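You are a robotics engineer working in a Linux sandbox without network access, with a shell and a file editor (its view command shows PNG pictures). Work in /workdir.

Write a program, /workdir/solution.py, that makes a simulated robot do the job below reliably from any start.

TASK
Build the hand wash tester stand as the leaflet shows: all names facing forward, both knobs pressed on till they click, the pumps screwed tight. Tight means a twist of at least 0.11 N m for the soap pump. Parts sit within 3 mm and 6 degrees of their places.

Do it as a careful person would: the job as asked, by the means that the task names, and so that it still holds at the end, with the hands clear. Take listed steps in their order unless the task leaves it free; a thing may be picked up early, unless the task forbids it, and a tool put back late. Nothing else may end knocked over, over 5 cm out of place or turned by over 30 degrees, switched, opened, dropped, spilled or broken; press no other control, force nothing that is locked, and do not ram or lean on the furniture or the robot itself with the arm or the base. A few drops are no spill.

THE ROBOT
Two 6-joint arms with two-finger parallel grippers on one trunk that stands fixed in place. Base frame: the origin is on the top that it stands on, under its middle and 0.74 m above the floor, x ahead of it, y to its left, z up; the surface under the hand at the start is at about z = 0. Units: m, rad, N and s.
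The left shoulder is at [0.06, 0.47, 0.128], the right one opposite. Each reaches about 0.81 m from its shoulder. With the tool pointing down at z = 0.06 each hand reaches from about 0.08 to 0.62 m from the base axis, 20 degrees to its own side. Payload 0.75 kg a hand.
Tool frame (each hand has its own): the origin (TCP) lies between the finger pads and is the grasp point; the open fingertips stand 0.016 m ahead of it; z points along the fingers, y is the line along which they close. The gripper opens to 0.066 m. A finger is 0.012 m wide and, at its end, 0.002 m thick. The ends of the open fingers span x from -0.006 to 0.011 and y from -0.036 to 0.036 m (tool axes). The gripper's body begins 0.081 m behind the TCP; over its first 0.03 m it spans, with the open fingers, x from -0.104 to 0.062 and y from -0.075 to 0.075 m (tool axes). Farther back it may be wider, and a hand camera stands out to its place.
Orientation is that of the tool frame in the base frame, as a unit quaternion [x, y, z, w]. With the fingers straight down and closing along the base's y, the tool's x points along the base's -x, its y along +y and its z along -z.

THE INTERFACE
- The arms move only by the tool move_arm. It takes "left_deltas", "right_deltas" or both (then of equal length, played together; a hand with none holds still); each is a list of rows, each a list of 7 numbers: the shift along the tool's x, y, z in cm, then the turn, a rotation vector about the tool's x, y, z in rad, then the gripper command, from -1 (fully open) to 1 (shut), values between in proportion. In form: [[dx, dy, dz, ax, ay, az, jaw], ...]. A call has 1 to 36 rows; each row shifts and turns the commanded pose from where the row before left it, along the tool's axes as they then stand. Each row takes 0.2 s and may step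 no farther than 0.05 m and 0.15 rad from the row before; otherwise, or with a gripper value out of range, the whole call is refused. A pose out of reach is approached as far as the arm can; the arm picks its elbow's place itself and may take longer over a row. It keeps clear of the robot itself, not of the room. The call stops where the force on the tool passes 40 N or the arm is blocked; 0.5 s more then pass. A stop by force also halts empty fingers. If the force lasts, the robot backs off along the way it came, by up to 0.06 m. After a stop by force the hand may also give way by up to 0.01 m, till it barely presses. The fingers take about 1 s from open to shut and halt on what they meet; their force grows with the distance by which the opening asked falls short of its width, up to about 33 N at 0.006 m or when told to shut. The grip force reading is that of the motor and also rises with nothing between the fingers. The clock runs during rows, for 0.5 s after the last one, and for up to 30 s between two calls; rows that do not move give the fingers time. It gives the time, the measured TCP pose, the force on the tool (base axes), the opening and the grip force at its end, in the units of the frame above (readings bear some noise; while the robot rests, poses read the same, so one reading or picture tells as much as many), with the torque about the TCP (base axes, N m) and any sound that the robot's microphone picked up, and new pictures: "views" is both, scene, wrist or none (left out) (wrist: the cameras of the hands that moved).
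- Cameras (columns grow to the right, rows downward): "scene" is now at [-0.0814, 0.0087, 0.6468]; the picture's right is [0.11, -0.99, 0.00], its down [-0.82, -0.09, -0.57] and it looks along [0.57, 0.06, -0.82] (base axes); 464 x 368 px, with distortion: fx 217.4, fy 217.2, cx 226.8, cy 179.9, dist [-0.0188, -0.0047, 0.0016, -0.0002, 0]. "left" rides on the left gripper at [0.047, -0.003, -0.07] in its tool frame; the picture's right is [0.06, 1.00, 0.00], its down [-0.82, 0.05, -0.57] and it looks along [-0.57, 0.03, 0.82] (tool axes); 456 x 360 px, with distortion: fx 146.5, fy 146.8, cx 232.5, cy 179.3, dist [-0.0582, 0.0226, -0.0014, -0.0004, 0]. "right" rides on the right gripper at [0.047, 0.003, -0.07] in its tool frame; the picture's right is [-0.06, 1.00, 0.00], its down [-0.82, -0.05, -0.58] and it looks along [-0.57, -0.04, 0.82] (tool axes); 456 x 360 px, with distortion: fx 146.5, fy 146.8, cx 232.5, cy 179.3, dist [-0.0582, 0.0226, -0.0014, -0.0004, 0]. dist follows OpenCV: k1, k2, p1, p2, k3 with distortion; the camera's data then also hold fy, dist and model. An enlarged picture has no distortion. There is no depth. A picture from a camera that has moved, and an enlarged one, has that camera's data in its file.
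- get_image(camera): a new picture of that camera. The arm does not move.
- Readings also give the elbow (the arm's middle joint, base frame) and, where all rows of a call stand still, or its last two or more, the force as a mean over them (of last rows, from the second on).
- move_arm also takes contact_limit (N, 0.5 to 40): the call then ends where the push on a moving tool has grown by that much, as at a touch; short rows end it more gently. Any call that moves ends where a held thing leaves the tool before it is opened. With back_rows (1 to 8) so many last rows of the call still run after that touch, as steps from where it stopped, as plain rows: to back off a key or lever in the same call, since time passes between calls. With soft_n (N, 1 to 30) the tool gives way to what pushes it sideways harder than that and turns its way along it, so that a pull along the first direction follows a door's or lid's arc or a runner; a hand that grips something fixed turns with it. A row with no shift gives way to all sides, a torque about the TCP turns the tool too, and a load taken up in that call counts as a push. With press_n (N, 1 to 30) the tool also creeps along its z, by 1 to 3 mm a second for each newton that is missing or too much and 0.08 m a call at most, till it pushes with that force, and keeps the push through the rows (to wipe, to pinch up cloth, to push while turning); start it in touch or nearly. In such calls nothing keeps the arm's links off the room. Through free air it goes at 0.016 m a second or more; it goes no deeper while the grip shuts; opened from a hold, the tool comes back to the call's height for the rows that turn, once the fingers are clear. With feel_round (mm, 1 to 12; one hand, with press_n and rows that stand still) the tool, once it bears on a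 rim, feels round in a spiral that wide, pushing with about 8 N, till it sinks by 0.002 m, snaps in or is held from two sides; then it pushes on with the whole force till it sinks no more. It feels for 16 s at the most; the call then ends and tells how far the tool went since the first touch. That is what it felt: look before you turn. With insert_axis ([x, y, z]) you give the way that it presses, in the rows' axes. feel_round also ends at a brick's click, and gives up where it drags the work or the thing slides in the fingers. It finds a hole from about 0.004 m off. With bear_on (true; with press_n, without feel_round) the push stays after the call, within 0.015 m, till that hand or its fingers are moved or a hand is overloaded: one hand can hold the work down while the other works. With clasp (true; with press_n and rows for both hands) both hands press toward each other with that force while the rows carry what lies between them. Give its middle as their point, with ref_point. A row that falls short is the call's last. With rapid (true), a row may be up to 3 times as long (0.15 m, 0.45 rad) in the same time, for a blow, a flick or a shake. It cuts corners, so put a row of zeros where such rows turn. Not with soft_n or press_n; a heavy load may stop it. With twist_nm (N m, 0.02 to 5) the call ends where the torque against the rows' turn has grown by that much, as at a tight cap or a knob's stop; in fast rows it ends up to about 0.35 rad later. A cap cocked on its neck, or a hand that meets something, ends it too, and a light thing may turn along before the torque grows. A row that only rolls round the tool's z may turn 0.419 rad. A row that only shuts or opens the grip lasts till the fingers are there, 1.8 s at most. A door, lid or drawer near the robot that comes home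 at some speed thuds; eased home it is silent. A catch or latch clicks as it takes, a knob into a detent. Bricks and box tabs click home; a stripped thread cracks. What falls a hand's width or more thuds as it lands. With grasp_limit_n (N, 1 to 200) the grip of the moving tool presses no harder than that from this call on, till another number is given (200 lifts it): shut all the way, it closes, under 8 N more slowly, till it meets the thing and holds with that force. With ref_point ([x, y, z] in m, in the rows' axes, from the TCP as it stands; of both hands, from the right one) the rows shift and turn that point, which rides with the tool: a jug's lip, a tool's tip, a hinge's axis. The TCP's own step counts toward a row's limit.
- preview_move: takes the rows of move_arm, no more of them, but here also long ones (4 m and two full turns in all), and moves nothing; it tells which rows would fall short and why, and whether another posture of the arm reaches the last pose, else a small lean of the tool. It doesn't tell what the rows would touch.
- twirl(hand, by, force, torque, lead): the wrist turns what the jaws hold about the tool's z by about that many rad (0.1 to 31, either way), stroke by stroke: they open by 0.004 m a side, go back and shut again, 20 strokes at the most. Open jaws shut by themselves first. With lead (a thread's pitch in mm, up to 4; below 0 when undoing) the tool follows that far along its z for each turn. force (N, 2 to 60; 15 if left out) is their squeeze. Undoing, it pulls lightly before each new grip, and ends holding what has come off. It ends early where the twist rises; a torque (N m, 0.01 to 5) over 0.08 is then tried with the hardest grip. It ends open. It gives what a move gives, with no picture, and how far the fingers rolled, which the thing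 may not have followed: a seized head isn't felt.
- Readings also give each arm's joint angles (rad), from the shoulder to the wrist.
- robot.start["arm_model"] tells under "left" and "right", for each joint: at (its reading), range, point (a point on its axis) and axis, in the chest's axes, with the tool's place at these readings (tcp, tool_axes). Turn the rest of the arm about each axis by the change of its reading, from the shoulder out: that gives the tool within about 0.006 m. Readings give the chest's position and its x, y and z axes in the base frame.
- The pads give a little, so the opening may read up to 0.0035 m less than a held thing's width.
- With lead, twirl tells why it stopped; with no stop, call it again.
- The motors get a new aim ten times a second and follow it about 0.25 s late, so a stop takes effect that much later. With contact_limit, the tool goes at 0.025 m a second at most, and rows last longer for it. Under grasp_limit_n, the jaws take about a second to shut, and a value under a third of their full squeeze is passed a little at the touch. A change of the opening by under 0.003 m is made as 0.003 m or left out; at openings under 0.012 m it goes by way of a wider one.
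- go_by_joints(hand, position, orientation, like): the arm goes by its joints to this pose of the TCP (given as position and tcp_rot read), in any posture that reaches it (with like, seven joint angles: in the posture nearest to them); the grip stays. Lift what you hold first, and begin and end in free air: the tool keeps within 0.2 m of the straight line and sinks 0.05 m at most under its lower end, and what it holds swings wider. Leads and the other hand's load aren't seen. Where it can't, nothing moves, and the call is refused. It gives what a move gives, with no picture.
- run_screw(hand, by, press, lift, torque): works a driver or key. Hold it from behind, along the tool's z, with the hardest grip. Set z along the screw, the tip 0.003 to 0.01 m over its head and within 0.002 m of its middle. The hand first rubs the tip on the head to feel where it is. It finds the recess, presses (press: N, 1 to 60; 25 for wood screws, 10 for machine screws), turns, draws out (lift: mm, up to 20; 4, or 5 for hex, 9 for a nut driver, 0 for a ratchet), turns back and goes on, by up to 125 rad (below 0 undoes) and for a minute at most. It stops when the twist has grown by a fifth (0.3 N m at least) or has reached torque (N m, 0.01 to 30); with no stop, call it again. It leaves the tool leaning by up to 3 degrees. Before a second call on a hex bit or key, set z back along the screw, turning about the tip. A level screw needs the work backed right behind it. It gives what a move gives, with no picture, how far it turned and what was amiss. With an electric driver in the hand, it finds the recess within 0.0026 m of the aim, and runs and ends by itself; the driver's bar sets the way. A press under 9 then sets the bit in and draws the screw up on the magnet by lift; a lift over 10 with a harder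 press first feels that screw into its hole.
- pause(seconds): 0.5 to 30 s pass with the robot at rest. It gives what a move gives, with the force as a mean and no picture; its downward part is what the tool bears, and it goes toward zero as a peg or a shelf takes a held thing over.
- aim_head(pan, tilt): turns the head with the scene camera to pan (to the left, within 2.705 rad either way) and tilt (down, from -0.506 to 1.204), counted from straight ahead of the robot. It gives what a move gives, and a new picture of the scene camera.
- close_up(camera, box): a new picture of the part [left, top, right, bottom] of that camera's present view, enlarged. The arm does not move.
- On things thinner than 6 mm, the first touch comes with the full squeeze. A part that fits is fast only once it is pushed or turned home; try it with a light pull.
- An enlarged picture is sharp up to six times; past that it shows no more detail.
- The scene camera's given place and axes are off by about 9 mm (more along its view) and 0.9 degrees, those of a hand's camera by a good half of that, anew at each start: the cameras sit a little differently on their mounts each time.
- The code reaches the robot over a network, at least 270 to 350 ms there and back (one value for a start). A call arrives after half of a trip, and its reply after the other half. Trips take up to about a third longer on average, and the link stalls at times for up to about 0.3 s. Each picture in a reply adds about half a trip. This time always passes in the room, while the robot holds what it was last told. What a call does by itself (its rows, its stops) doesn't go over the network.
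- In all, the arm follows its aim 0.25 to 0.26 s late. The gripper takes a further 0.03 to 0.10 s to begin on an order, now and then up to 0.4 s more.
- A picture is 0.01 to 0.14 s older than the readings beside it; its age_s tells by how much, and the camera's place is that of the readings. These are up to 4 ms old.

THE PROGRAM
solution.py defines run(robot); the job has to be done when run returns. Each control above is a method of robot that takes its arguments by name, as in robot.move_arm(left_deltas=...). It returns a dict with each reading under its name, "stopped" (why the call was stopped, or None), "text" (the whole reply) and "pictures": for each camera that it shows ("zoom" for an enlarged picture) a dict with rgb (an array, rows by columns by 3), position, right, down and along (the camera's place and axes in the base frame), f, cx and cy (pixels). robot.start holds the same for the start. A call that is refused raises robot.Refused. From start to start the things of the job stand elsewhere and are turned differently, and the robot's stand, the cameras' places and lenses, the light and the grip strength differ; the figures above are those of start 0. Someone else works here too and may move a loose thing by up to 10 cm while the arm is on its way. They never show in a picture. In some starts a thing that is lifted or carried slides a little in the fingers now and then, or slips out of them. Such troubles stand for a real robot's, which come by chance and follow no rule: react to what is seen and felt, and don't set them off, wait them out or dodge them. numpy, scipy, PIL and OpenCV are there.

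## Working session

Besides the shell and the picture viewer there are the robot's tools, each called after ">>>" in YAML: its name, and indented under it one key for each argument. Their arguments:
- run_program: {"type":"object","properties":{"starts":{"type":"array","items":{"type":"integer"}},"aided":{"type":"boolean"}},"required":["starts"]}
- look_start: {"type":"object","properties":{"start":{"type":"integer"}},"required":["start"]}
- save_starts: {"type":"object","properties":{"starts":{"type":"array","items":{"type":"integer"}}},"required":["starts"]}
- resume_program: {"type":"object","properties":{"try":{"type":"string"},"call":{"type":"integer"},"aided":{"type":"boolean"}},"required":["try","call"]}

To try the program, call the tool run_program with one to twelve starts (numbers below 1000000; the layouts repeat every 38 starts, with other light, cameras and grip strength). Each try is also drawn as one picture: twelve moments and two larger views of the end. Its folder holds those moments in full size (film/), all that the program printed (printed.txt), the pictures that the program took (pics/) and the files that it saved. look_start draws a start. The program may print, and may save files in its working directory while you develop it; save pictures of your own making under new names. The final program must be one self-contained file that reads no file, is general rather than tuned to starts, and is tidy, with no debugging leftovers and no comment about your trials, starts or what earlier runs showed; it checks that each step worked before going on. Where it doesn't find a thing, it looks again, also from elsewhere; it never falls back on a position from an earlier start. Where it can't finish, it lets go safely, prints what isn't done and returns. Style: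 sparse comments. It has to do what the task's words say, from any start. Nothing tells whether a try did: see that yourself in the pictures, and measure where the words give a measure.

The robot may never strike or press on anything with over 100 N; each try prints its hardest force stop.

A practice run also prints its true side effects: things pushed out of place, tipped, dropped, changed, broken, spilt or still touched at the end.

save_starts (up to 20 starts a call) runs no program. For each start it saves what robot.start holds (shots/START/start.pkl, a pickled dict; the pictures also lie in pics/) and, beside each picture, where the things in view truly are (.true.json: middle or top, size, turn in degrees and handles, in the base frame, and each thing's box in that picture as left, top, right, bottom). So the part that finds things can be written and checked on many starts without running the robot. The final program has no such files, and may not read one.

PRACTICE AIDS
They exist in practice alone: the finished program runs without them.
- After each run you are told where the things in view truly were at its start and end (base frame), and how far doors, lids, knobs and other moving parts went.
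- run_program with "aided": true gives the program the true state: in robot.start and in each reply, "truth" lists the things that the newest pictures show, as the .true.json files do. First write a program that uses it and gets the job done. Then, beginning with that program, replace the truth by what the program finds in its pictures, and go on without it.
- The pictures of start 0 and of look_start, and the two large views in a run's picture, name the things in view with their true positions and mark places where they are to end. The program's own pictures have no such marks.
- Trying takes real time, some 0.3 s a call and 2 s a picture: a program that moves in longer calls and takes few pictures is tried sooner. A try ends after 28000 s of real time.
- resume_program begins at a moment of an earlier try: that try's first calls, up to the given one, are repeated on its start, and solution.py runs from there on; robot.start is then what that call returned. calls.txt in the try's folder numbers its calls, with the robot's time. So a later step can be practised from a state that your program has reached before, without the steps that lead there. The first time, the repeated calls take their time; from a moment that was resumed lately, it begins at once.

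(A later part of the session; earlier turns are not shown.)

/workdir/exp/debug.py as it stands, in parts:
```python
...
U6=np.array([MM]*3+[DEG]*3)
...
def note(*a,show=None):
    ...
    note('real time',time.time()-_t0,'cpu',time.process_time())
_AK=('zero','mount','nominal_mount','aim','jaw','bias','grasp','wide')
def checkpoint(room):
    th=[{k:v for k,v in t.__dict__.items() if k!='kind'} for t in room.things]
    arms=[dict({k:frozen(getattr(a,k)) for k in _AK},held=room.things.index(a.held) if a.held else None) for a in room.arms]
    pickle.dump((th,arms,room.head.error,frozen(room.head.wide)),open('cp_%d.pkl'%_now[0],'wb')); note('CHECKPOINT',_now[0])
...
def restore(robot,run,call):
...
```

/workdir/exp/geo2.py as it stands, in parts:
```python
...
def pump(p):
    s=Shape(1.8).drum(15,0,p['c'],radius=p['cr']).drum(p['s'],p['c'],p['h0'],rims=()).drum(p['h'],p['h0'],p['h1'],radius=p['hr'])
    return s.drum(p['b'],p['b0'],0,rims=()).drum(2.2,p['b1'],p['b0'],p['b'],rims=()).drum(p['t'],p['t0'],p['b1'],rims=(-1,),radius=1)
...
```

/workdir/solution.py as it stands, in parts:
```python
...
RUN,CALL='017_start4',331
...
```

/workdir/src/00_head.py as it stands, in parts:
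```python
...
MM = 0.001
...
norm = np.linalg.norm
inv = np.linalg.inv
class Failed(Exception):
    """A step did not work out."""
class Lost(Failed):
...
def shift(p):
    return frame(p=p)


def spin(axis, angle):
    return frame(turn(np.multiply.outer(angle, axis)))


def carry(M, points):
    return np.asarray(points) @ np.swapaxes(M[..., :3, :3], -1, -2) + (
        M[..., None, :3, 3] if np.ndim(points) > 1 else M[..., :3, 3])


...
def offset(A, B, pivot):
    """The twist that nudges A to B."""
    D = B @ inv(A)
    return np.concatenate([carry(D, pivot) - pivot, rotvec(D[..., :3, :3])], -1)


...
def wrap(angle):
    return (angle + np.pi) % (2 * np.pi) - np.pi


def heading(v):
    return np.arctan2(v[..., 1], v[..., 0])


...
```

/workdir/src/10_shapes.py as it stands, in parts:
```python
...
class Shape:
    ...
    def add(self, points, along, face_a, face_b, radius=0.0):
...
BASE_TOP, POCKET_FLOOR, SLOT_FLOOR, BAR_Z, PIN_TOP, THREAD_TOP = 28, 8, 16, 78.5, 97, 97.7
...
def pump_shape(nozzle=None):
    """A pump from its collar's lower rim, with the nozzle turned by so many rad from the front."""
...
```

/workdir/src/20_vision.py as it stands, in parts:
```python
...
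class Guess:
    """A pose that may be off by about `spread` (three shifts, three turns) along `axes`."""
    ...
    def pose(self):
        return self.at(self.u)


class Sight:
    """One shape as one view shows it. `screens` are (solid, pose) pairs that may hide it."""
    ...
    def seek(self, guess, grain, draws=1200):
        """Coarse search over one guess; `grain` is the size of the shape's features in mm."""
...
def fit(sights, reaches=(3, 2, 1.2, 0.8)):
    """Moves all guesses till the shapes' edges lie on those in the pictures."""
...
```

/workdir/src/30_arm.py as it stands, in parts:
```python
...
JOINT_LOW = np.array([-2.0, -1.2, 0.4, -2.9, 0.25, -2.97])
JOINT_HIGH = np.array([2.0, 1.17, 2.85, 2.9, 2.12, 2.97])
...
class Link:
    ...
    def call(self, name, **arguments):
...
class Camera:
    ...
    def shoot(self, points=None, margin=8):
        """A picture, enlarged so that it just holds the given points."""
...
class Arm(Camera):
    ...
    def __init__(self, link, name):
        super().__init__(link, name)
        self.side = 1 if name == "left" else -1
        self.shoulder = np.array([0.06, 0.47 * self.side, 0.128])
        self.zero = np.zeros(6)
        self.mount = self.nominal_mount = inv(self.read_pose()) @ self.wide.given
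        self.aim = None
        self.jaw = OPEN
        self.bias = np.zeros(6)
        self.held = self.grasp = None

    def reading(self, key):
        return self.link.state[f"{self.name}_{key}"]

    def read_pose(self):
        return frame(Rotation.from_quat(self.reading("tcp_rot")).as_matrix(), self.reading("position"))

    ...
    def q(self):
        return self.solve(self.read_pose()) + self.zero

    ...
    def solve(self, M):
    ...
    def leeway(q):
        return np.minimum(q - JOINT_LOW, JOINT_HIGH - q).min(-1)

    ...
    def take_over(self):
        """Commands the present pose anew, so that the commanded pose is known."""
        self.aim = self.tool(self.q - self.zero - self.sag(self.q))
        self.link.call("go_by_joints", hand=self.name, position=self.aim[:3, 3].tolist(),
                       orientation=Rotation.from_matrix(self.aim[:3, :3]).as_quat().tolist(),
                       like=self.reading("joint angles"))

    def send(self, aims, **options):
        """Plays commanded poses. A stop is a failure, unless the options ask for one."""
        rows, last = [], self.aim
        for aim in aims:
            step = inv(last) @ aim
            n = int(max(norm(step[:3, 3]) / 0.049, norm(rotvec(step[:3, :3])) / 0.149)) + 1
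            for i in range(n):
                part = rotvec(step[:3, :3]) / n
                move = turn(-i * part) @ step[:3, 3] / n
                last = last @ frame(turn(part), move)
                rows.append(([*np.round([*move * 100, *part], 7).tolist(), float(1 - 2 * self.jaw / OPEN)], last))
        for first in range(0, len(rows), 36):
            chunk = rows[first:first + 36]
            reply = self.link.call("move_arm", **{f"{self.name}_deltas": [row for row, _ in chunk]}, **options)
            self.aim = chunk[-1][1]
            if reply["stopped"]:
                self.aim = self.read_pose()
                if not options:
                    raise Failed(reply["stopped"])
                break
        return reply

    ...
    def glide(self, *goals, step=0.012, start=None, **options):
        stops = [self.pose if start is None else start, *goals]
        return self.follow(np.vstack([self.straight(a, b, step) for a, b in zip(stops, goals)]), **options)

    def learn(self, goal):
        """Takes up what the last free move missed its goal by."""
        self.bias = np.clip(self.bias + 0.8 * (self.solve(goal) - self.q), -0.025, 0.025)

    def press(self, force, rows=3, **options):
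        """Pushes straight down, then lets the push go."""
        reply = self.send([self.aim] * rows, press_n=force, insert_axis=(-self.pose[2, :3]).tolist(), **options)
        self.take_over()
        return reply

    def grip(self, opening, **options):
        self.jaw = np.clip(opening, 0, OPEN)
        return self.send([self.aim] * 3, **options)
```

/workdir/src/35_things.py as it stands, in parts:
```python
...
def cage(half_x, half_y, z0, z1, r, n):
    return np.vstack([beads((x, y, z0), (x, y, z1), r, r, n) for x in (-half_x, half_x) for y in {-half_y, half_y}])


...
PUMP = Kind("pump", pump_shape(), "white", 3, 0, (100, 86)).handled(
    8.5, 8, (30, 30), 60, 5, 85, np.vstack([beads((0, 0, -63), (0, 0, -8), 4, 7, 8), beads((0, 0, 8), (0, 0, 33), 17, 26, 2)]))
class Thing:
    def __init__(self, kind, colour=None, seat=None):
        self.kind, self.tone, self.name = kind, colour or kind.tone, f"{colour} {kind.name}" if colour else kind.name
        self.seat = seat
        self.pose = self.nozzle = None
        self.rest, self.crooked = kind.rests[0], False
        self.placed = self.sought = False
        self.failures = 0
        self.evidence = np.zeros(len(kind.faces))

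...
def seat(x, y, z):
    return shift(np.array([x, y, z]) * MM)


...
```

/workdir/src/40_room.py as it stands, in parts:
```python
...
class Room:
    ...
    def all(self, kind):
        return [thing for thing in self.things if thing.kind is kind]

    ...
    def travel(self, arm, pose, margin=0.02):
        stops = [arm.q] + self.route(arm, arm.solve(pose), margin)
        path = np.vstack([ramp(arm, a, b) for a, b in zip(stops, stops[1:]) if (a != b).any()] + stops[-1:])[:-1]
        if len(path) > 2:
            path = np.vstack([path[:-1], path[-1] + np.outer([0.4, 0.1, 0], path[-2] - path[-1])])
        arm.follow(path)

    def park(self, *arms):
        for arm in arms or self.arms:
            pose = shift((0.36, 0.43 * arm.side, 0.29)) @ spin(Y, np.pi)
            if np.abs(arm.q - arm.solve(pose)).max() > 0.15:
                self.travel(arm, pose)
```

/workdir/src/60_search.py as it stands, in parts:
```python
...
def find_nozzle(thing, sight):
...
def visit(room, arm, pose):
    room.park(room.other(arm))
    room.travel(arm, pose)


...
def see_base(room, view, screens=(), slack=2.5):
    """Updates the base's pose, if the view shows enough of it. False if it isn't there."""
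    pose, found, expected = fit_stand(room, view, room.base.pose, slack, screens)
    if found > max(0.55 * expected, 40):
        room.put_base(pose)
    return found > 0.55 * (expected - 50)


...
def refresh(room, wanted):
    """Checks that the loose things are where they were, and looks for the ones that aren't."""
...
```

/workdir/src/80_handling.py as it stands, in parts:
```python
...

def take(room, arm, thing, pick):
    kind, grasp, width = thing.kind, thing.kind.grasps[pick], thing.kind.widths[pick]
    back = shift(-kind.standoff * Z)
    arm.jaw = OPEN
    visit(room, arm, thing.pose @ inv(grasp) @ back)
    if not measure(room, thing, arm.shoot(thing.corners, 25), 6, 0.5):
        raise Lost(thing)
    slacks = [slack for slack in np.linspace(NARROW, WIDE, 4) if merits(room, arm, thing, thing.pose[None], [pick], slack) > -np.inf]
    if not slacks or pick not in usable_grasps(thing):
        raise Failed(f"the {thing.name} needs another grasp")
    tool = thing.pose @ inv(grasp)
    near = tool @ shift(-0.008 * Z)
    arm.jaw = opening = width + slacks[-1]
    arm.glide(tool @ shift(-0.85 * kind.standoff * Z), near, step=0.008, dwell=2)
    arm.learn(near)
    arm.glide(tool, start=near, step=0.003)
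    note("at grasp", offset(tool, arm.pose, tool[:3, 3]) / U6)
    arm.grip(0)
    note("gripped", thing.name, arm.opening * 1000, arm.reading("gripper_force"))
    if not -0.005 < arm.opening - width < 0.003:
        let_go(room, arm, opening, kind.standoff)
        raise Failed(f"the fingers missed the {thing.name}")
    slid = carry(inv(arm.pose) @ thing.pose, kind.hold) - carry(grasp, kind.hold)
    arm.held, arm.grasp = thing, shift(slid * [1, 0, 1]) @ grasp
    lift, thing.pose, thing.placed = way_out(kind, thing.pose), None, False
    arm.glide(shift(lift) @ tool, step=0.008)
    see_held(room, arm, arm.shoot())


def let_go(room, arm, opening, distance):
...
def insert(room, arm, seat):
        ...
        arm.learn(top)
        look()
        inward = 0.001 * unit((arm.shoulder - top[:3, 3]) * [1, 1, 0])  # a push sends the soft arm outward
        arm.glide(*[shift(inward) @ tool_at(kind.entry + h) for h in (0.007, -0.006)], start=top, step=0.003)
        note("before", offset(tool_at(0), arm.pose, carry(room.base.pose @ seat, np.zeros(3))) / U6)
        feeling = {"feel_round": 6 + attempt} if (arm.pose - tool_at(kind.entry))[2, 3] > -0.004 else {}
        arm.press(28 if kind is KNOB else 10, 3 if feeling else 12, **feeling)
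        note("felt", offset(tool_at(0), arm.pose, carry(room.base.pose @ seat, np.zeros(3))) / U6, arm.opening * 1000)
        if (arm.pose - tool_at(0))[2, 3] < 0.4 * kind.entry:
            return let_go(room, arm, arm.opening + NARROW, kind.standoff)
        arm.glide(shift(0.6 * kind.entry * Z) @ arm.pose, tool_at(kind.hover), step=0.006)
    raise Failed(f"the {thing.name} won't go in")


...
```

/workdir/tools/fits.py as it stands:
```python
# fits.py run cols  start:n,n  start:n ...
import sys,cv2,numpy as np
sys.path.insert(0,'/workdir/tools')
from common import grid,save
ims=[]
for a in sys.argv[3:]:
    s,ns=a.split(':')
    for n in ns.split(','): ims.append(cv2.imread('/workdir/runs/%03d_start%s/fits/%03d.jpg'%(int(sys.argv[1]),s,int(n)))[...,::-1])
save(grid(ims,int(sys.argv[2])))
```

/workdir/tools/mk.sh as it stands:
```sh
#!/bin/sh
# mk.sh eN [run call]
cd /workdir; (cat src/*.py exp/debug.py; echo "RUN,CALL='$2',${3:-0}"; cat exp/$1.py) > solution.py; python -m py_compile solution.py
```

```bash
cd /workdir; tail -42 runs/018_start4/debug.txt | cut -c1-200
```

```text
[332 896s] bring pump right -2.369 [ 0.04  0.33 -0.94] [ 0.89  0.43 -0.17]
[334 902s]#1 measure pump 0.904 1.0 [ 0.48 -0.16 -0.72  0.14  0.02  0.46]
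[336 908s] at grasp [ 0.32 -0.14 -0.15 -0.19 -0.    0.18]
[337 910s] gripped pump 29.0 33.3
[339 912s]#2 held pump [0.6, 0.55] 84 [ 0.72  0.19 -0.64  0.    0.07 -0.01]
[341 919s]#3 held pump [0.77, 0.84] 107 [ 0.01 -0.   -0.05  0.    0.02 -0.  ]
[341 919s]#4 base 0.0 0 [-0.   -0.    0.14  0.01 -0.05  0.  ] [2.5  2.5  1.2  0.4  0.4  0.83]
[343 924s]#5 held pump [0.7, 0.83] 62 [-2.07 -0.02  3.12  0.07  3.85 -0.17]
[343 924s]#6 base 0.7 105 [-0.44  0.08  0.06  0.07 -0.39  0.46] [0.71 0.3  0.18 0.13 0.26 0.56]
[344 928s] before [-0.25 -0.96  5.98  0.77 -0.44  0.23]
[345 946s]    >> move_arm {'press_n': 10, 'feel_round': 6} the right: [0.0005, -0.0019, -0.0034]
[346 947s] felt [ 1.11 -1.7   2.62  2.13 -1.91  2.07] 28.8
[348 951s]#7 held pump [0.65, 0.81] 109 [ 0.31 -0.02  1.   -0.19  0.79  1.69]
[348 951s]#8 base 0.0 0 [-0.   -0.    0.11 -0.06  0.34 -0.  ] [2.5  2.5  1.2  0.4  0.4  0.83]
[350 956s]#9 held pump [0.78, 0.42] 57 [-0.39 -0.05  0.27  0.    0.   -0.03]
[350 956s]#10 base 0.705 105 [-0.42 -0.93  0.56 -0.    0.38  0.24] [0.68 0.31 0.19 0.12 0.34 0.44]
[351 960s] before [ 1.31 -1.32  6.06  0.81 -0.39 -0.38]
[352 977s]    >> move_arm {'press_n': 10, 'feel_round': 7} the right: [0.0012, 0.0023, -0.0042]
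[353 978s] felt [ 2.74  1.72  2.13  2.09 -1.52  1.35] 28.8
[356 990s] CHECKPOINT 356
[357 990s] truth ([0.327, 0.105, 0.085], -155.0, 0)
[357 990s] nozzle 116.404
[357 990s] [-0.93  0.38  1.41  0.    1.35 -2.96]
[359 995s]#11 base 0.791 238 [-0.89 -1.35  0.76  0.07  0.33 -0.77] [0.16 0.3  0.49 0.31 0.18 0.14]
[360 995s]#12 pump 0.951 [ 0.57  0.17 -0.56 -0.63 -0.61 -1.03]
[364 1004s] z [ 1.02 -1.2   0.55] j6 -2.961 w 29.4 [0.3, -2.0, 0.9] [0.14, 0.08, 0.02] ([0.328, 0.105, 0.085], -155.0, 0)
[366 1007s] z [ 0.72 -2.1   0.28] j6 -2.336 w 29.4 [-0.9, -0.8, 6.0] [0.06, 0.27, 0.08] ([0.331, 0.104, 0.084], 169.0, 0)
[368 1010s] z [ 0.62 -2.1  -0.22] j6 -1.692 w 29.4 [-1.2, 0.6, 4.6] [0.0, 0.07, 0.06] ([0.334, 0.103, 0.084], 132.0, 0)
[370 1013s] z [ 0.63 -2.2  -0.62] j6 -1.051 w 29.4 [-0.5, -0.4, 4.6] [0.09, 0.17, 0.08] ([0.335, 0.1, 0.083], 95.0, 0)
[372 1016s] z [ 0.84 -2.6  -0.9 ] j6 -0.415 w 29.4 [-0.4, 0.0, 5.8] [0.02, 0.11, 0.09] ([0.335, 0.096, 0.083], 59.0, 1)
[374 1019s] z [ 0.14 -2.41 -1.4 ] j6 0.229 w 29.4 [0.2, -1.9, 2.0] [0.05, 0.07, 0.08] ([0.332, 0.094, 0.083], 22.0, 1)
[376 1022s] z [ 0.34 -2.3  -2.3 ] j6 0.868 w 29.4 [-0.5, -2.1, 4.7] [0.05, 0.15, 0.04] ([0.329, 0.094, 0.082], -15.0, 1)
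[378 1025s] z [ 0.25 -1.81 -2.79] j6 1.506 w 29.4 [-1.6, -0.2, 4.8] [0.01, 0.12, 0.07] ([0.326, 0.096, 0.082], -51.0, 0)
[380 1028s] z [ 0.34 -1.9  -3.32] j6 2.143 w 29.4 [-1.0, -0.2, 5.6] [0.05, 0.12, 0.1] ([0.325, 0.099, 0.081], -88.0, 0)
[382 1031s] z [ 0.55 -2.3  -3.6 ] j6 2.783 w 29.4 [-0.7, -0.9, 5.0] [0.05, 0.07, 0.06] ([0.326, 0.102, 0.081], -125.0, 1)
[383 1033s] CHECKPOINT 383
[386 1037s] z [ 1.64 -2.93 57.14] j6 2.786 w 40.5 [-0.7, -0.5, 0.1] [0.0, 0.01, 0.01] ([0.325, 0.103, 0.081], -125.0, 0)
[386 1037s] CHECKPOINT 386
```

```bash
cd /workdir
cat > exp/e10.py <<'E'
def truth(room,t):
    r=room.link.call('get_image',camera='scene')
    c=[x for x in r['truth'] if 'pump' in x['name']]
    x=min(c,key=lambda x:norm(np.array(x['centre'])-t.middle)); return x['centre'],x['yaw'],x['tilt']
def run(robot):
    room=restore(robot,RUN,CALL)
    t=room.all(PUMP)[0]; arm=room.arms[0]; done=5.75
    def state(): note('z',(arm.pose-t.pose)[:3,3]/MM,'j6',arm.q[5],'w',arm.opening*1000,arm.reading('contact_force'),arm.reading('torque'),truth(room,t))
    for stroke in range(3):
        tool=shift(t.pose[:3,3]+(.022-done/6.28*.004)*Z)@spin(Y,np.pi); q=arm.solve(tool); q[5]=-2.95; tool=arm.tool(q)@shift(-.002*X)
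        arm.jaw=.042; room.travel(arm,shift(.05*Z)@tool,.005); near=shift(.008*Z)@tool
        arm.glide(near,step=.008,dwell=2); arm.learn(near); arm.glide(tool,start=near,step=.003)
        arm.grip(0,grasp_limit_n=15); state()
        while arm.q[5]<2.2:
            r=room.link.call('move_arm',**{arm.name+'_deltas':[[0,0,0,0,0,.08,1]]*12},press_n=3,twist_nm=.15); state()
            if r['stopped']: break
        done+=arm.q[5]+2.95
        if r['stopped']:
            note('total',done); arm.aim=arm.read_pose(); checkpoint(room)
            for tw in (.15,.2,.25,.3,.4,.5):
                r=room.link.call('move_arm',**{arm.name+'_deltas':[[0,0,0,0,0,.02,1]]*15},twist_nm=tw); state()
            return
        arm.take_over()
        arm.grip(.04); arm.glide(shift(.05*Z)@arm.pose,step=.008)
E
tools/mk.sh e10 018_start4 386
```

```text
(no output)
```

>>> resume_program:
  try: "018_start4"
  call: 386
  aided: true

```text
start 4: the program ran to its end; ended at 1127 s after 42 calls; force stops 0; side effects: tester pump1 is still touched; picture: runs/019_start4/film.png
truly, at the start (base frame, m): tester base middle [0.319, 0.011, 0.048], turned -86.0 degrees; pink tester bottle middle [0.506, 0.274, 0.047], turned -123.0 degrees; pink scent tile middle [0.277, 0.234, 0.015], turned -164.0 degrees; yellow tester bottle middle [0.583, 0.388, 0.047], turned 126.0 degrees; yellow scent tile middle [0.134, 0.235, 0.015], turned -175.0 degrees; green tester bottle middle [0.358, 0.386, 0.047], turned -39.0 degrees; green scent tile middle [0.131, 0.134, 0.015], turned -101.0 degrees; purple tester bottle middle [0.395, 0.225, 0.047], turned -23.0 degrees; purple scent tile middle [0.115, 0.024, 0.015], turned 142.0 degrees; locking bar middle [0.447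, -0.029, 0.015], turned -86.0 degrees; soap pump middle [0.453, -0.367, 0.019], turned 77.0 degrees; soap pump middle [0.217, -0.097, 0.019], turned -55.0 degrees; soap pump middle [0.229, -0.252, 0.019], turned -143.0 degrees; soap pump middle [0.385, -0.38, 0.019], turned -143.0 degrees; locking knob middle [0.202, 0.046, 0.009], turned 50.0 degrees; locking knob middle [0.189, -0.194, 0.009], turned 79.0 degrees
truly, at the end (base frame, m): tester base middle [0.319, 0.009, 0.048], turned -87.0 degrees; pink tester bottle middle [0.331, 0.1, 0.056], turned -88.0 degrees; pink scent tile middle [0.279, 0.097, 0.031], turned -87.0 degrees; yellow tester bottle middle [0.333, 0.04, 0.055], turned -87.0 degrees; yellow scent tile middle [0.282, 0.037, 0.031], turned -87.0 degrees; green tester bottle middle [0.337, -0.02, 0.055], turned -87.0 degrees; green scent tile middle [0.285, -0.023, 0.031], turned -86.0 degrees; purple tester bottle middle [0.34, -0.08, 0.055], turned -87.0 degrees; purple scent tile middle [0.289, -0.082, 0.031], turned -87.0 degrees; locking bar middle [0.335, 0.011, 0.082], turned -87.0 degrees; soap pump middle [0.453, -0.367, 0.019], turned 77.0 degrees; soap pump middle [0.329, 0.105, 0.077], turned -156.0 degrees; soap pump middle [0.229, -0.252, 0.019], turned -144.0 degrees; soap pump middle [0.385, -0.38, 0.019], turned -143.0 degrees; locking knob middle [0.342, -0.126, 0.095], turned 164.0 degrees; locking knob middle [0.327, 0.146, 0.095], turned 15.0 degrees
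```

```bash
cd /workdir; tail -42 runs/019_start4/debug.txt | cut -c1-260
```

```text
[393 1058s] z [ 0.43  1.29 18.22] j6 -2.949 w 29.4 [-0.2, 0.4, 0.7] [-0.05, -0.02, 0.0] ([0.326, 0.103, 0.081], -125.0, 1)
[395 1062s] z [-0.23 -0.81 17.4 ] j6 -1.996 w 29.4 [-0.9, 1.5, 4.1] [-0.07, 0.08, 0.09] ([0.33, 0.104, 0.081], -179.0, 1)
[397 1066s] z [-0.04 -0.41 16.78] j6 -1.037 w 29.4 [0.5, -0.1, 5.5] [0.09, 0.2, 0.08] ([0.334, 0.102, 0.08], 126.0, 1)
[399 1070s] z [-0.22 -1.3  16.21] j6 -0.079 w 29.4 [0.2, -1.0, 4.2] [-0.1, 0.11, 0.08] ([0.335, 0.097, 0.079], 71.0, 1)
[401 1074s] z [-0.82 -0.82 15.21] j6 0.885 w 29.2 [-1.8, 1.4, 2.6] [0.01, 0.17, 0.13] ([0.331, 0.093, 0.079], 16.0, 1)
[403 1077s] z [-0.53 -0.21 14.39] j6 1.838 w 29.4 [-1.8, 0.9, 6.4] [0.12, 0.17, 0.08] ([0.327, 0.095, 0.078], -39.0, 0)
[405 1081s] z [-0.42 -0.41 13.9 ] j6 2.796 w 29.4 [0.0, 0.4, 4.3] [0.01, 0.06, 0.05] ([0.325, 0.099, 0.077], -94.0, 1)
[414 1106s] z [-0.56  0.58 15.01] j6 -2.949 w 29.2 [-0.2, 0.6, 0.2] [-0.05, -0.15, 0.04] ([0.324, 0.103, 0.077], -106.0, 1)
[415 1112s]    >> move_arm {'press_n': 3, 'twist_nm': 0.15} stopped in row 12 (left hand): the torque grew by the amount asked.
[416 1112s] z [-1.22 -1.72 14.  ] j6 -2.074 w 29.2 [0.5, -0.1, 2.7] [-0.04, -0.02, -0.13] ([0.328, 0.105, 0.077], -156.0, 0)
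[416 1112s] total 12.372
[416 1112s] CHECKPOINT 416
[417 1114s]    >> move_arm {'twist_nm': 0.15} stopped in row 4 (left hand): the torque grew by the amount asked.
[418 1114s] z [-1.13 -1.72 14.09] j6 -2.06 w 29.2 [-0.8, -0.9, 1.7] [-0.04, 0.0, -0.05] ([0.328, 0.105, 0.077], -156.0, 1)
[419 1116s]    >> move_arm {'twist_nm': 0.2} stopped in row 4 (left hand): the torque grew by the amount asked.
[420 1116s] z [-1.02 -1.62 14.2 ] j6 -2.049 w 29.2 [-0.4, -0.7, 1.6] [0.01, 0.02, -0.01] ([0.328, 0.105, 0.077], -156.0, 1)
[421 1118s]    >> move_arm {'twist_nm': 0.25} stopped in row 4 (left hand): the torque grew by the amount asked.
[422 1118s] z [-0.92 -1.52 14.29] j6 -2.04 w 29.2 [0.1, -0.5, 0.7] [-0.01, -0.02, -0.02] ([0.328, 0.105, 0.077], -156.0, 1)
[423 1120s]    >> move_arm {'twist_nm': 0.3} stopped in row 4 (left hand): the torque grew by the amount asked.
[424 1120s] z [-0.93 -1.52 14.39] j6 -2.026 w 29.2 [-0.4, -0.4, 1.0] [0.0, -0.01, -0.06] ([0.328, 0.105, 0.077], -156.0, 1)
[425 1122s]    >> move_arm {'twist_nm': 0.4} stopped in row 4 (left hand): the torque grew by the amount asked.
[426 1122s] z [-0.92 -1.71 14.5 ] j6 -2.0 w 29.2 [-0.7, -0.9, 0.5] [0.0, -0.03, -0.05] ([0.329, 0.106, 0.077], -156.0, 1)
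[427 1126s]    >> move_arm {'twist_nm': 0.5} stopped in row 9 (left hand): the torque grew by the amount asked.
[428 1126s] z [-2.13 -3.82 15.23] j6 -1.884 w 28.3 [-1.5, 1.0, 0.1] [-0.1, -0.26, 0.11] ([0.329, 0.105, 0.077], -156.0, 2)
```

```bash
cd /workdir
python - <<'E'
p='src/30_arm.py'; s=open(p).read()
s=s.replace('''"""Plays commanded poses. A stop is a failure, unless the options ask for one."""''','''"""Plays commanded poses. A stop is a failure, unless the hand is pressing."""''')
s=s.replace("                if not options:\n","                if \"press_n\" not in options:\n")
s=s.replace('''    def press(self, force, rows=3, **options):
        """Pushes straight down, then lets the push go."""
        reply = self.send([self.aim] * rows, press_n=force, insert_axis=(-self.pose[2, :3]).tolist(), **options)
''','''    def press(self, force, rows=3, roll=0.0, **options):
        """Pushes straight down while the wrist rolls, then lets the push go."""
        aims = self.aim @ spin(Z, np.linspace(0, roll, rows + 1)[1:])
        reply = self.send(aims, press_n=force, insert_axis=(-self.pose[2, :3]).tolist(), **options)
''')
s=s.replace("        self.held = self.grasp = None\n","        self.held = self.grasp = self.pick = self.origin = None\n")
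open(p,'w').write(s)
p='exp/debug.py'; s=open(p).read()
s=s.replace("'grasp','wide')","'grasp','wide','pick','origin')")
open(p,'w').write(s)
p='src/35_things.py'; s=open(p).read()
s=s.replace("self.placed = self.sought = False","self.placed = self.done = self.sought = False")
open(p,'w').write(s)
E
cat > src/85_screwing.py <<'E'
# ---------------------------------------------------------------- screwing pumps on

THREAD, PITCH = 4 * np.pi, 0.004 / (2 * np.pi)


def nozzle_angle(pump):
    """How far the nozzle of a pump on the stand is turned from the front, anticlockwise."""
    return wrap(heading(pump.seat[:3, 0]) + (pump.nozzle or 0))


def reseat(room, pump, angle, depth):
    pump.seat = shift((*pump.seat[:2, 3], THREAD_TOP * MM - depth)) @ spin(Z, angle)
    pump.pose, pump.nozzle = room.base.pose @ pump.seat, 0


def see_pump(room, arm, pump):
    """Looks down on a pump on its bottle. Returns how it stands on the base."""
    if not see_base(room, arm.shoot()):
        raise Lost(room.base)
    view, screens = arm.shoot(carry(pump.pose, cage(26, 26, 0, 42, 0, 2)[:, :3])), room.screens(pump)
    expected, fits = pump.nozzle or 0, []
    guess = Guess(pump.pose, (1, 1, 2, 3, 3, 0))
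    sight = Sight(view, PUMP.shape, "white", guess, screens=screens)
    sight.seek(guess, 2, 600)
    fit([sight])
    find_nozzle(pump, sight)
    for nozzle in (expected, pump.nozzle or 0):
        turned = Guess(guess.pose @ spin(Z, nozzle), (1, 1, 2, 2, 2, 8))
        fits.append(Sight(view, pump_shape(0), "white", turned, screens=screens))
        fit(fits[-1:], (2, 1.2, 0.8))
    best = fits[int(fits[1].share > fits[0].share + 0.04)]
    stands = inv(room.base.pose) @ best.thing.pose
    note("pump", [round(float(s.share), 2) for s in fits], offset(pump.seat @ spin(Z, expected), stands, pump.seat[:3, 3]) / U6, show=[best])
    if best.share < 0.45:
        pump.placed = pump.failures % 3 < 2
        raise Failed("the pump isn't seen on its bottle")
    return stands


def over_collar(room, arm, pump, back):
    """Where to grip the collar from above: beside the nozzle, with room to turn `back` and then far on."""
    angles = heading(pump.pose[:3, 1]) + (pump.nozzle or 0) + np.add.outer([0, np.pi], np.linspace(-0.3, 0.3, 13)).ravel()
    tools = shift(pump.pose[:3, 3] + 0.022 * Z) @ spin(Z, angles) @ spin(Y, np.pi) @ shift(-0.002 * X)
    q = arm.solve(tools)
    spare = q[:, 5] - back - JOINT_LOW[5] - 0.03
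    cost = np.where(arm.leeway(q - arm.zero) > 0.02, np.where(spare - arm.zero[5] > 0, spare, 7 - spare), np.inf)
    if cost.min() == np.inf:
        raise Failed("no hand reaches over that pump")
    return tools[np.argmin(cost)]


def roll(arm, angle, **options):
    """Turns the gripped collar, as far as the wrist can. Returns how far, and whether it met a stop."""
    start = arm.q[5]
    angle = np.clip(angle, *(np.array([JOINT_LOW[5] + 0.02, JOINT_HIGH[5] - 0.02]) + arm.zero[5] - start))
    reply = arm.press(3, int(abs(angle) / 0.1) + 8, angle, **options)
    return arm.q[5] - start, "torque" in (reply["stopped"] or "")


def screw(room, pump):
    """Turns a pump back till its nozzle faces the front, then on till it is tight, with a new grip for each stroke."""
    arm = min(room.arms, key=lambda arm: norm(arm.shoulder - pump.middle))
    above, wound, started = shift(0.05 * Z), 0.0, False
    visit(room, arm, above @ over_collar(room, arm, pump, -nozzle_angle(pump) % (2 * np.pi)))
    for stroke in range(8):
        stands = see_pump(room, arm, pump)
        reseat(room, pump, heading(stands[:3, 0]), wound * PITCH)
        back = 0 if started else (0.03 - nozzle_angle(pump)) % (2 * np.pi) - 0.03
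        tool = over_collar(room, arm, pump, back)
        room.travel(arm, above @ tool, 0.008)
        reach_in(arm, tool, 0.042, 0.045)
        arm.grip(0, grasp_limit_n=12)
        note("collar", arm.opening * 1000, (arm.pose - tool)[:3, 3] / MM, back, wound, pump_truth(room, pump))
        turned, tight = 0, False
        if back > 0.03:
            turned, _ = roll(arm, -back)
            note("back", turned, (arm.pose - tool)[:3, 3] / MM, pump_truth(room, pump))
        started = back + turned < 0.06
        if started:
            on, tight = roll(arm, 2 * np.pi, twist_nm=0.16)
            turned, wound = turned + on, wound + on
            note("on", on, wound, tight, (arm.pose - tool)[:3, 3] / MM, pump_truth(room, pump))
            tight = tight and roll(arm, 0.2, twist_nm=0.2)[1]
        reseat(room, pump, nozzle_angle(pump) - turned, wound * PITCH)
        let_go(room, arm, 0.04, 0.05)
        if tight:
            see_pump(room, arm, pump)
            pump.done = True
            return


E
python - <<'E'
p='/workdir/src/80_handling.py'; s=open(p).read()
s=s.replace('''def take(room''','''def reach_in(arm, tool, opening, distance):
    """Moves the open fingers along their own line to a grasp."""
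    near = tool @ shift(-0.008 * Z)
    arm.jaw = opening
    arm.glide(tool @ shift(-distance * Z), near, step=0.008, dwell=2, contact_limit=18)
    arm.learn(near)
    arm.glide(tool, start=near, step=0.003)
    note("at grasp", offset(tool, arm.pose, tool[:3, 3]) / U6)


def take(room''',1)
a=s.index("    near = tool @ shift(-0.008 * Z)\n    arm.jaw = opening = "); b=s.index("    arm.grip(0)")
s=s[:a]+"    opening = width + slacks[-1]\n    reach_in(arm, tool, opening, 0.85 * kind.standoff)\n"+s[b:]
s=s.replace("    arm.grip(0)\n","    arm.grip(0, grasp_limit_n=200)\n")
s=s.replace("< 0.4 * kind.entry:","< (0.0035 + 0.004 * attempt if kind is PUMP else 0.4 * kind.entry):")
open(p,'w').write(s)
E
cat >> exp/debug.py <<'E'
def pump_truth(room,t):
    if 'now' not in TRUTH: return ''
    r=room.link.call('get_image',camera='scene')
    x=min([x for x in r['truth'] if 'pump' in x['name']],key=lambda x:norm(np.array(x['centre'])-t.middle)); return x['centre'],x['yaw'],x['tilt']
E
cat > exp/e9.py <<'E'
def run(robot):
    room=restore(robot,RUN,CALL)
    for t in room.all(PUMP)[:2]:
        for i in range(5):
            if t.done: break
            refresh(room,[t]); checkpoint(room)
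            try: (screw if t.placed else bring)(room,t)
            except Failed as f:
                note('FAILED',str(f)); print(f)
                if any(a.held for a in room.arms) or t.placed: return
    room.park(); checkpoint(room)
E
tools/mk.sh e9 018_start4 356
```

```text
(no output)
```

>>> resume_program:
  try: "018_start4"
  call: 356
  aided: true

```text
start 4: the program ran to its end; ended at 1373 s after 145 calls; force stops 0; side effects: none; picture: runs/020_start4/film.png
truly, at the start (base frame, m): tester base middle [0.319, 0.011, 0.048], turned -86.0 degrees; pink tester bottle middle [0.506, 0.274, 0.047], turned -123.0 degrees; pink scent tile middle [0.277, 0.234, 0.015], turned -164.0 degrees; yellow tester bottle middle [0.583, 0.388, 0.047], turned 126.0 degrees; yellow scent tile middle [0.134, 0.235, 0.015], turned -175.0 degrees; green tester bottle middle [0.358, 0.386, 0.047], turned -39.0 degrees; green scent tile middle [0.131, 0.134, 0.015], turned -101.0 degrees; purple tester bottle middle [0.395, 0.225, 0.047], turned -23.0 degrees; purple scent tile middle [0.115, 0.024, 0.015], turned 142.0 degrees; locking bar middle [0.447, -0.029, 0.015], turned -86.0 degrees; soap pump middle [0.453, -0.367, 0.019], turned 77.0 degrees; soap pump middle [0.217, -0.097, 0.019], turned -55.0 degrees; soap pump middle [0.229, -0.252, 0.019], turned -143.0 degrees; soap pump middle [0.385, -0.38, 0.019], turned -143.0 degrees; locking knob middle [0.202, 0.046, 0.009], turned 50.0 degrees; locking knob middle [0.189, -0.194, 0.009], turned 79.0 degrees
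truly, at the end (base frame, m): tester base middle [0.318, 0.01, 0.048], turned -87.0 degrees; pink tester bottle middle [0.328, 0.101, 0.055], turned -88.0 degrees; pink scent tile middle [0.278, 0.097, 0.031], turned -87.0 degrees; yellow tester bottle middle [0.332, 0.041, 0.055], turned -88.0 degrees; yellow scent tile middle [0.282, 0.037, 0.031], turned -87.0 degrees; green tester bottle middle [0.336, -0.02, 0.055], turned -87.0 degrees; green scent tile middle [0.285, -0.022, 0.031], turned -86.0 degrees; purple tester bottle middle [0.34, -0.079, 0.055], turned -87.0 degrees; purple scent tile middle [0.289, -0.082, 0.031], turned -87.0 degrees; locking bar middle [0.334, 0.011, 0.082], turned -86.0 degrees; soap pump middle [0.453, -0.367, 0.019], turned 77.0 degrees; soap pump middle [0.326, 0.106, 0.077], turned -157.0 degrees; soap pump middle [0.229, -0.252, 0.019], turned -144.0 degrees; soap pump middle [0.331, 0.046, 0.077], turned -167.0 degrees; locking knob middle [0.342, -0.125, 0.095], turned 164.0 degrees; locking knob middle [0.326, 0.146, 0.095], turned 15.0 degrees
```

```bash
cd /workdir; grep -v " base \|at grasp" runs/020_start4/debug.txt | sed 's/  */ /g' | cut -c1-170 | tail -60
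```

```text
[358 991s] CHECKPOINT 358
[361 996s]#3 pump [0.94, 0.94] [-0.04 0.57 -1.15 0.8 -0.37 -0.55]
[366 1007s] collar 29.2 [-0.29 0.94 -0.16] 1.188 0.0 ([0.328, 0.106, 0.085], -155.0, 1)
[369 1014s] back -1.18 [ 9.91 5.85 -3.13] ([0.325, 0.104, 0.085], -152.0, 2)
[370 1018s] >> move_arm {'press_n': 3, 'twist_nm': 0.16} stopped in row 7 (left hand): the held thing left the tool.
[372 1019s] on 0.512 0.512 False [19.46 2.9 -2.85] ([0.322, 0.102, 0.085], -112.0, 4)
[376 1024s]#5 pump [0.88, 0.97] [ 1.18 2. -0.13 4.35 -0.66 -39.02]
[381 1039s] collar 29.4 [ 0.18 -0.96 0.22] 0 0.512 ([0.327, 0.106, 0.085], -155.0, 1)
[385 1058s] on 5.846 6.358 False [-0.56 -2.55 -5.18] ([0.325, 0.103, 0.081], -128.0, 0)
[389 1062s]#7 pump [0.98, 0.98] [-0.76 1.02 0.14 0.05 -0.03 2.75]
[394 1079s] collar 29.2 [-0.12 -0.06 0.27] 0 6.358 ([0.325, 0.103, 0.081], -128.0, 1)
[398 1093s] on 3.545 9.903 False [-2.51 -0.39 -2.61] ([0.332, 0.094, 0.079], 30.0, 2)
[402 1097s]#9 pump [0.99, 0.99] [-0.83 1.78 0.12 -0.5 -0.03 1.02]
[408 1118s] collar 29.2 [-0.85 0.42 0.74] 0 9.903 ([0.331, 0.095, 0.079], 30.0, 0)
[410 1134s] >> move_arm {'press_n': 3, 'twist_nm': 0.16} stopped in row 10 (left hand): the torque grew by the amount asked.
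[412 1135s] on 3.877 13.78 True [ 1.12 -1.13 -4.48] ([0.328, 0.106, 0.077], -156.0, 1)
[413 1138s] >> move_arm {'press_n': 3, 'twist_nm': 0.2} stopped in row 5 (left hand): the torque grew by the amount asked.
[418 1143s]#11 pump [0.91, 0.93] [-0.38 0.45 -0.81 0.13 -0.79 -0.43]
[420 1149s] CHECKPOINT 420
[420 1149s] bring pump right -2.888 [ 0.66 -0.05 -0.75] [ 0.78 0.38 -0.5 ]
[422 1154s]#13 measure pump 0.782 1.0 [ 1.21 2.42 3.95 -0.1 -1.88 -0.66]
[425 1163s] gripped pump 29.0 33.3
[427 1165s]#14 held pump [0.6, 0.48] 59 [ 5.28 0.05 1.86 -0.01 -0.05 -0.01]
[429 1174s]#15 held pump [0.45, 0.4] 40 [-3.67 -0.04 1.25 0.01 0. 0.01]
[431 1178s]#17 held pump [0.36, 0.54] 27 [-4.45 0.14 0.82 0.01 0.04 -0.01]
[432 1182s] before [ 3.56 -0.01 7.14 0.67 -0.42 -0.1 ]
[433 1199s] >> move_arm {'press_n': 10, 'feel_round': 6} the right: [0.0018, 0.0045, -0.0052]
[434 1200s] felt [ 5.13 4.12 1.99 0.3 -0.71 -0.75] 28.8
[438 1213s] CHECKPOINT 438
[441 1218s]#21 pump [0.9, 0.9] [-0.64 -0.5 0.04 0.48 -0.3 -2. ]
[446 1229s] collar 29.4 [-0.12 0.7 -1.46] 1.213 0.0 ([0.332, 0.046, 0.085], -165.0, 1)
[449 1236s] back -1.21 [18.81 10.87 -5.88] ([0.328, 0.045, 0.085], -163.0, 2)
[450 1240s] >> move_arm {'press_n': 3, 'twist_nm': 0.16} stopped in row 10 (left hand): the torque grew by the amount asked.
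[452 1241s] on 0.679 0.679 True [ 27.35 9.06 -12.21] ([0.329, 0.046, 0.085], -163.0, 1)
[458 1251s]#23 pump [0.65, 0.7] [ 0.56 -2.27 -0.09 6.38 4.24 -58.71]
[463 1266s] collar 29.4 [-2.33 -0.89 0.4 ] 0 0.679 ([0.329, 0.046, 0.085], -163.0, 1)
[467 1283s] on 5.76 6.439 False [-0.27 -1.97 -5.2 ] ([0.328, 0.044, 0.081], -131.0, 1)
[471 1287s]#25 pump [0.9, 0.99] [ 0.24 0.87 0.27 -0.66 0.28 25.05]
[476 1304s] collar 29.2 [-0.04 -1.17 -1.64] 0 6.439 ([0.327, 0.043, 0.081], -130.0, 0)
[480 1319s] on 3.575 10.015 False [-2.46 -0. -5.06] ([0.335, 0.034, 0.079], 28.0, 2)
[484 1324s]#27 pump [0.97, 0.97] [-0.08 1.29 -0.15 -0.36 -0.52 2.75]
[490 1345s] collar 29.0 [ 0. -1.8 -1.92] 0 10.015 ([0.334, 0.035, 0.079], 28.0, 0)
[492 1358s] >> move_arm {'press_n': 3, 'twist_nm': 0.16} stopped in row 11 (left hand): the torque grew by the amount asked.
[494 1359s] on 3.952 13.967 True [ 3.23 -0.27 -5.3 ] ([0.332, 0.045, 0.077], -167.0, 2)
[495 1362s] >> move_arm {'press_n': 3, 'twist_nm': 0.2} stopped in row 3 (left hand): the torque grew by the amount asked.
[500 1367s]#29 pump [0.93, 1.0] [-0.52 0.05 -0.23 0.47 -0.29 30.7 ]
[501 1373s] CHECKPOINT 501
```

```bash
cd /workdir
python tools/fits.py 20 3 4:13,14,15,17,21,29
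```

```text
(no output)
```

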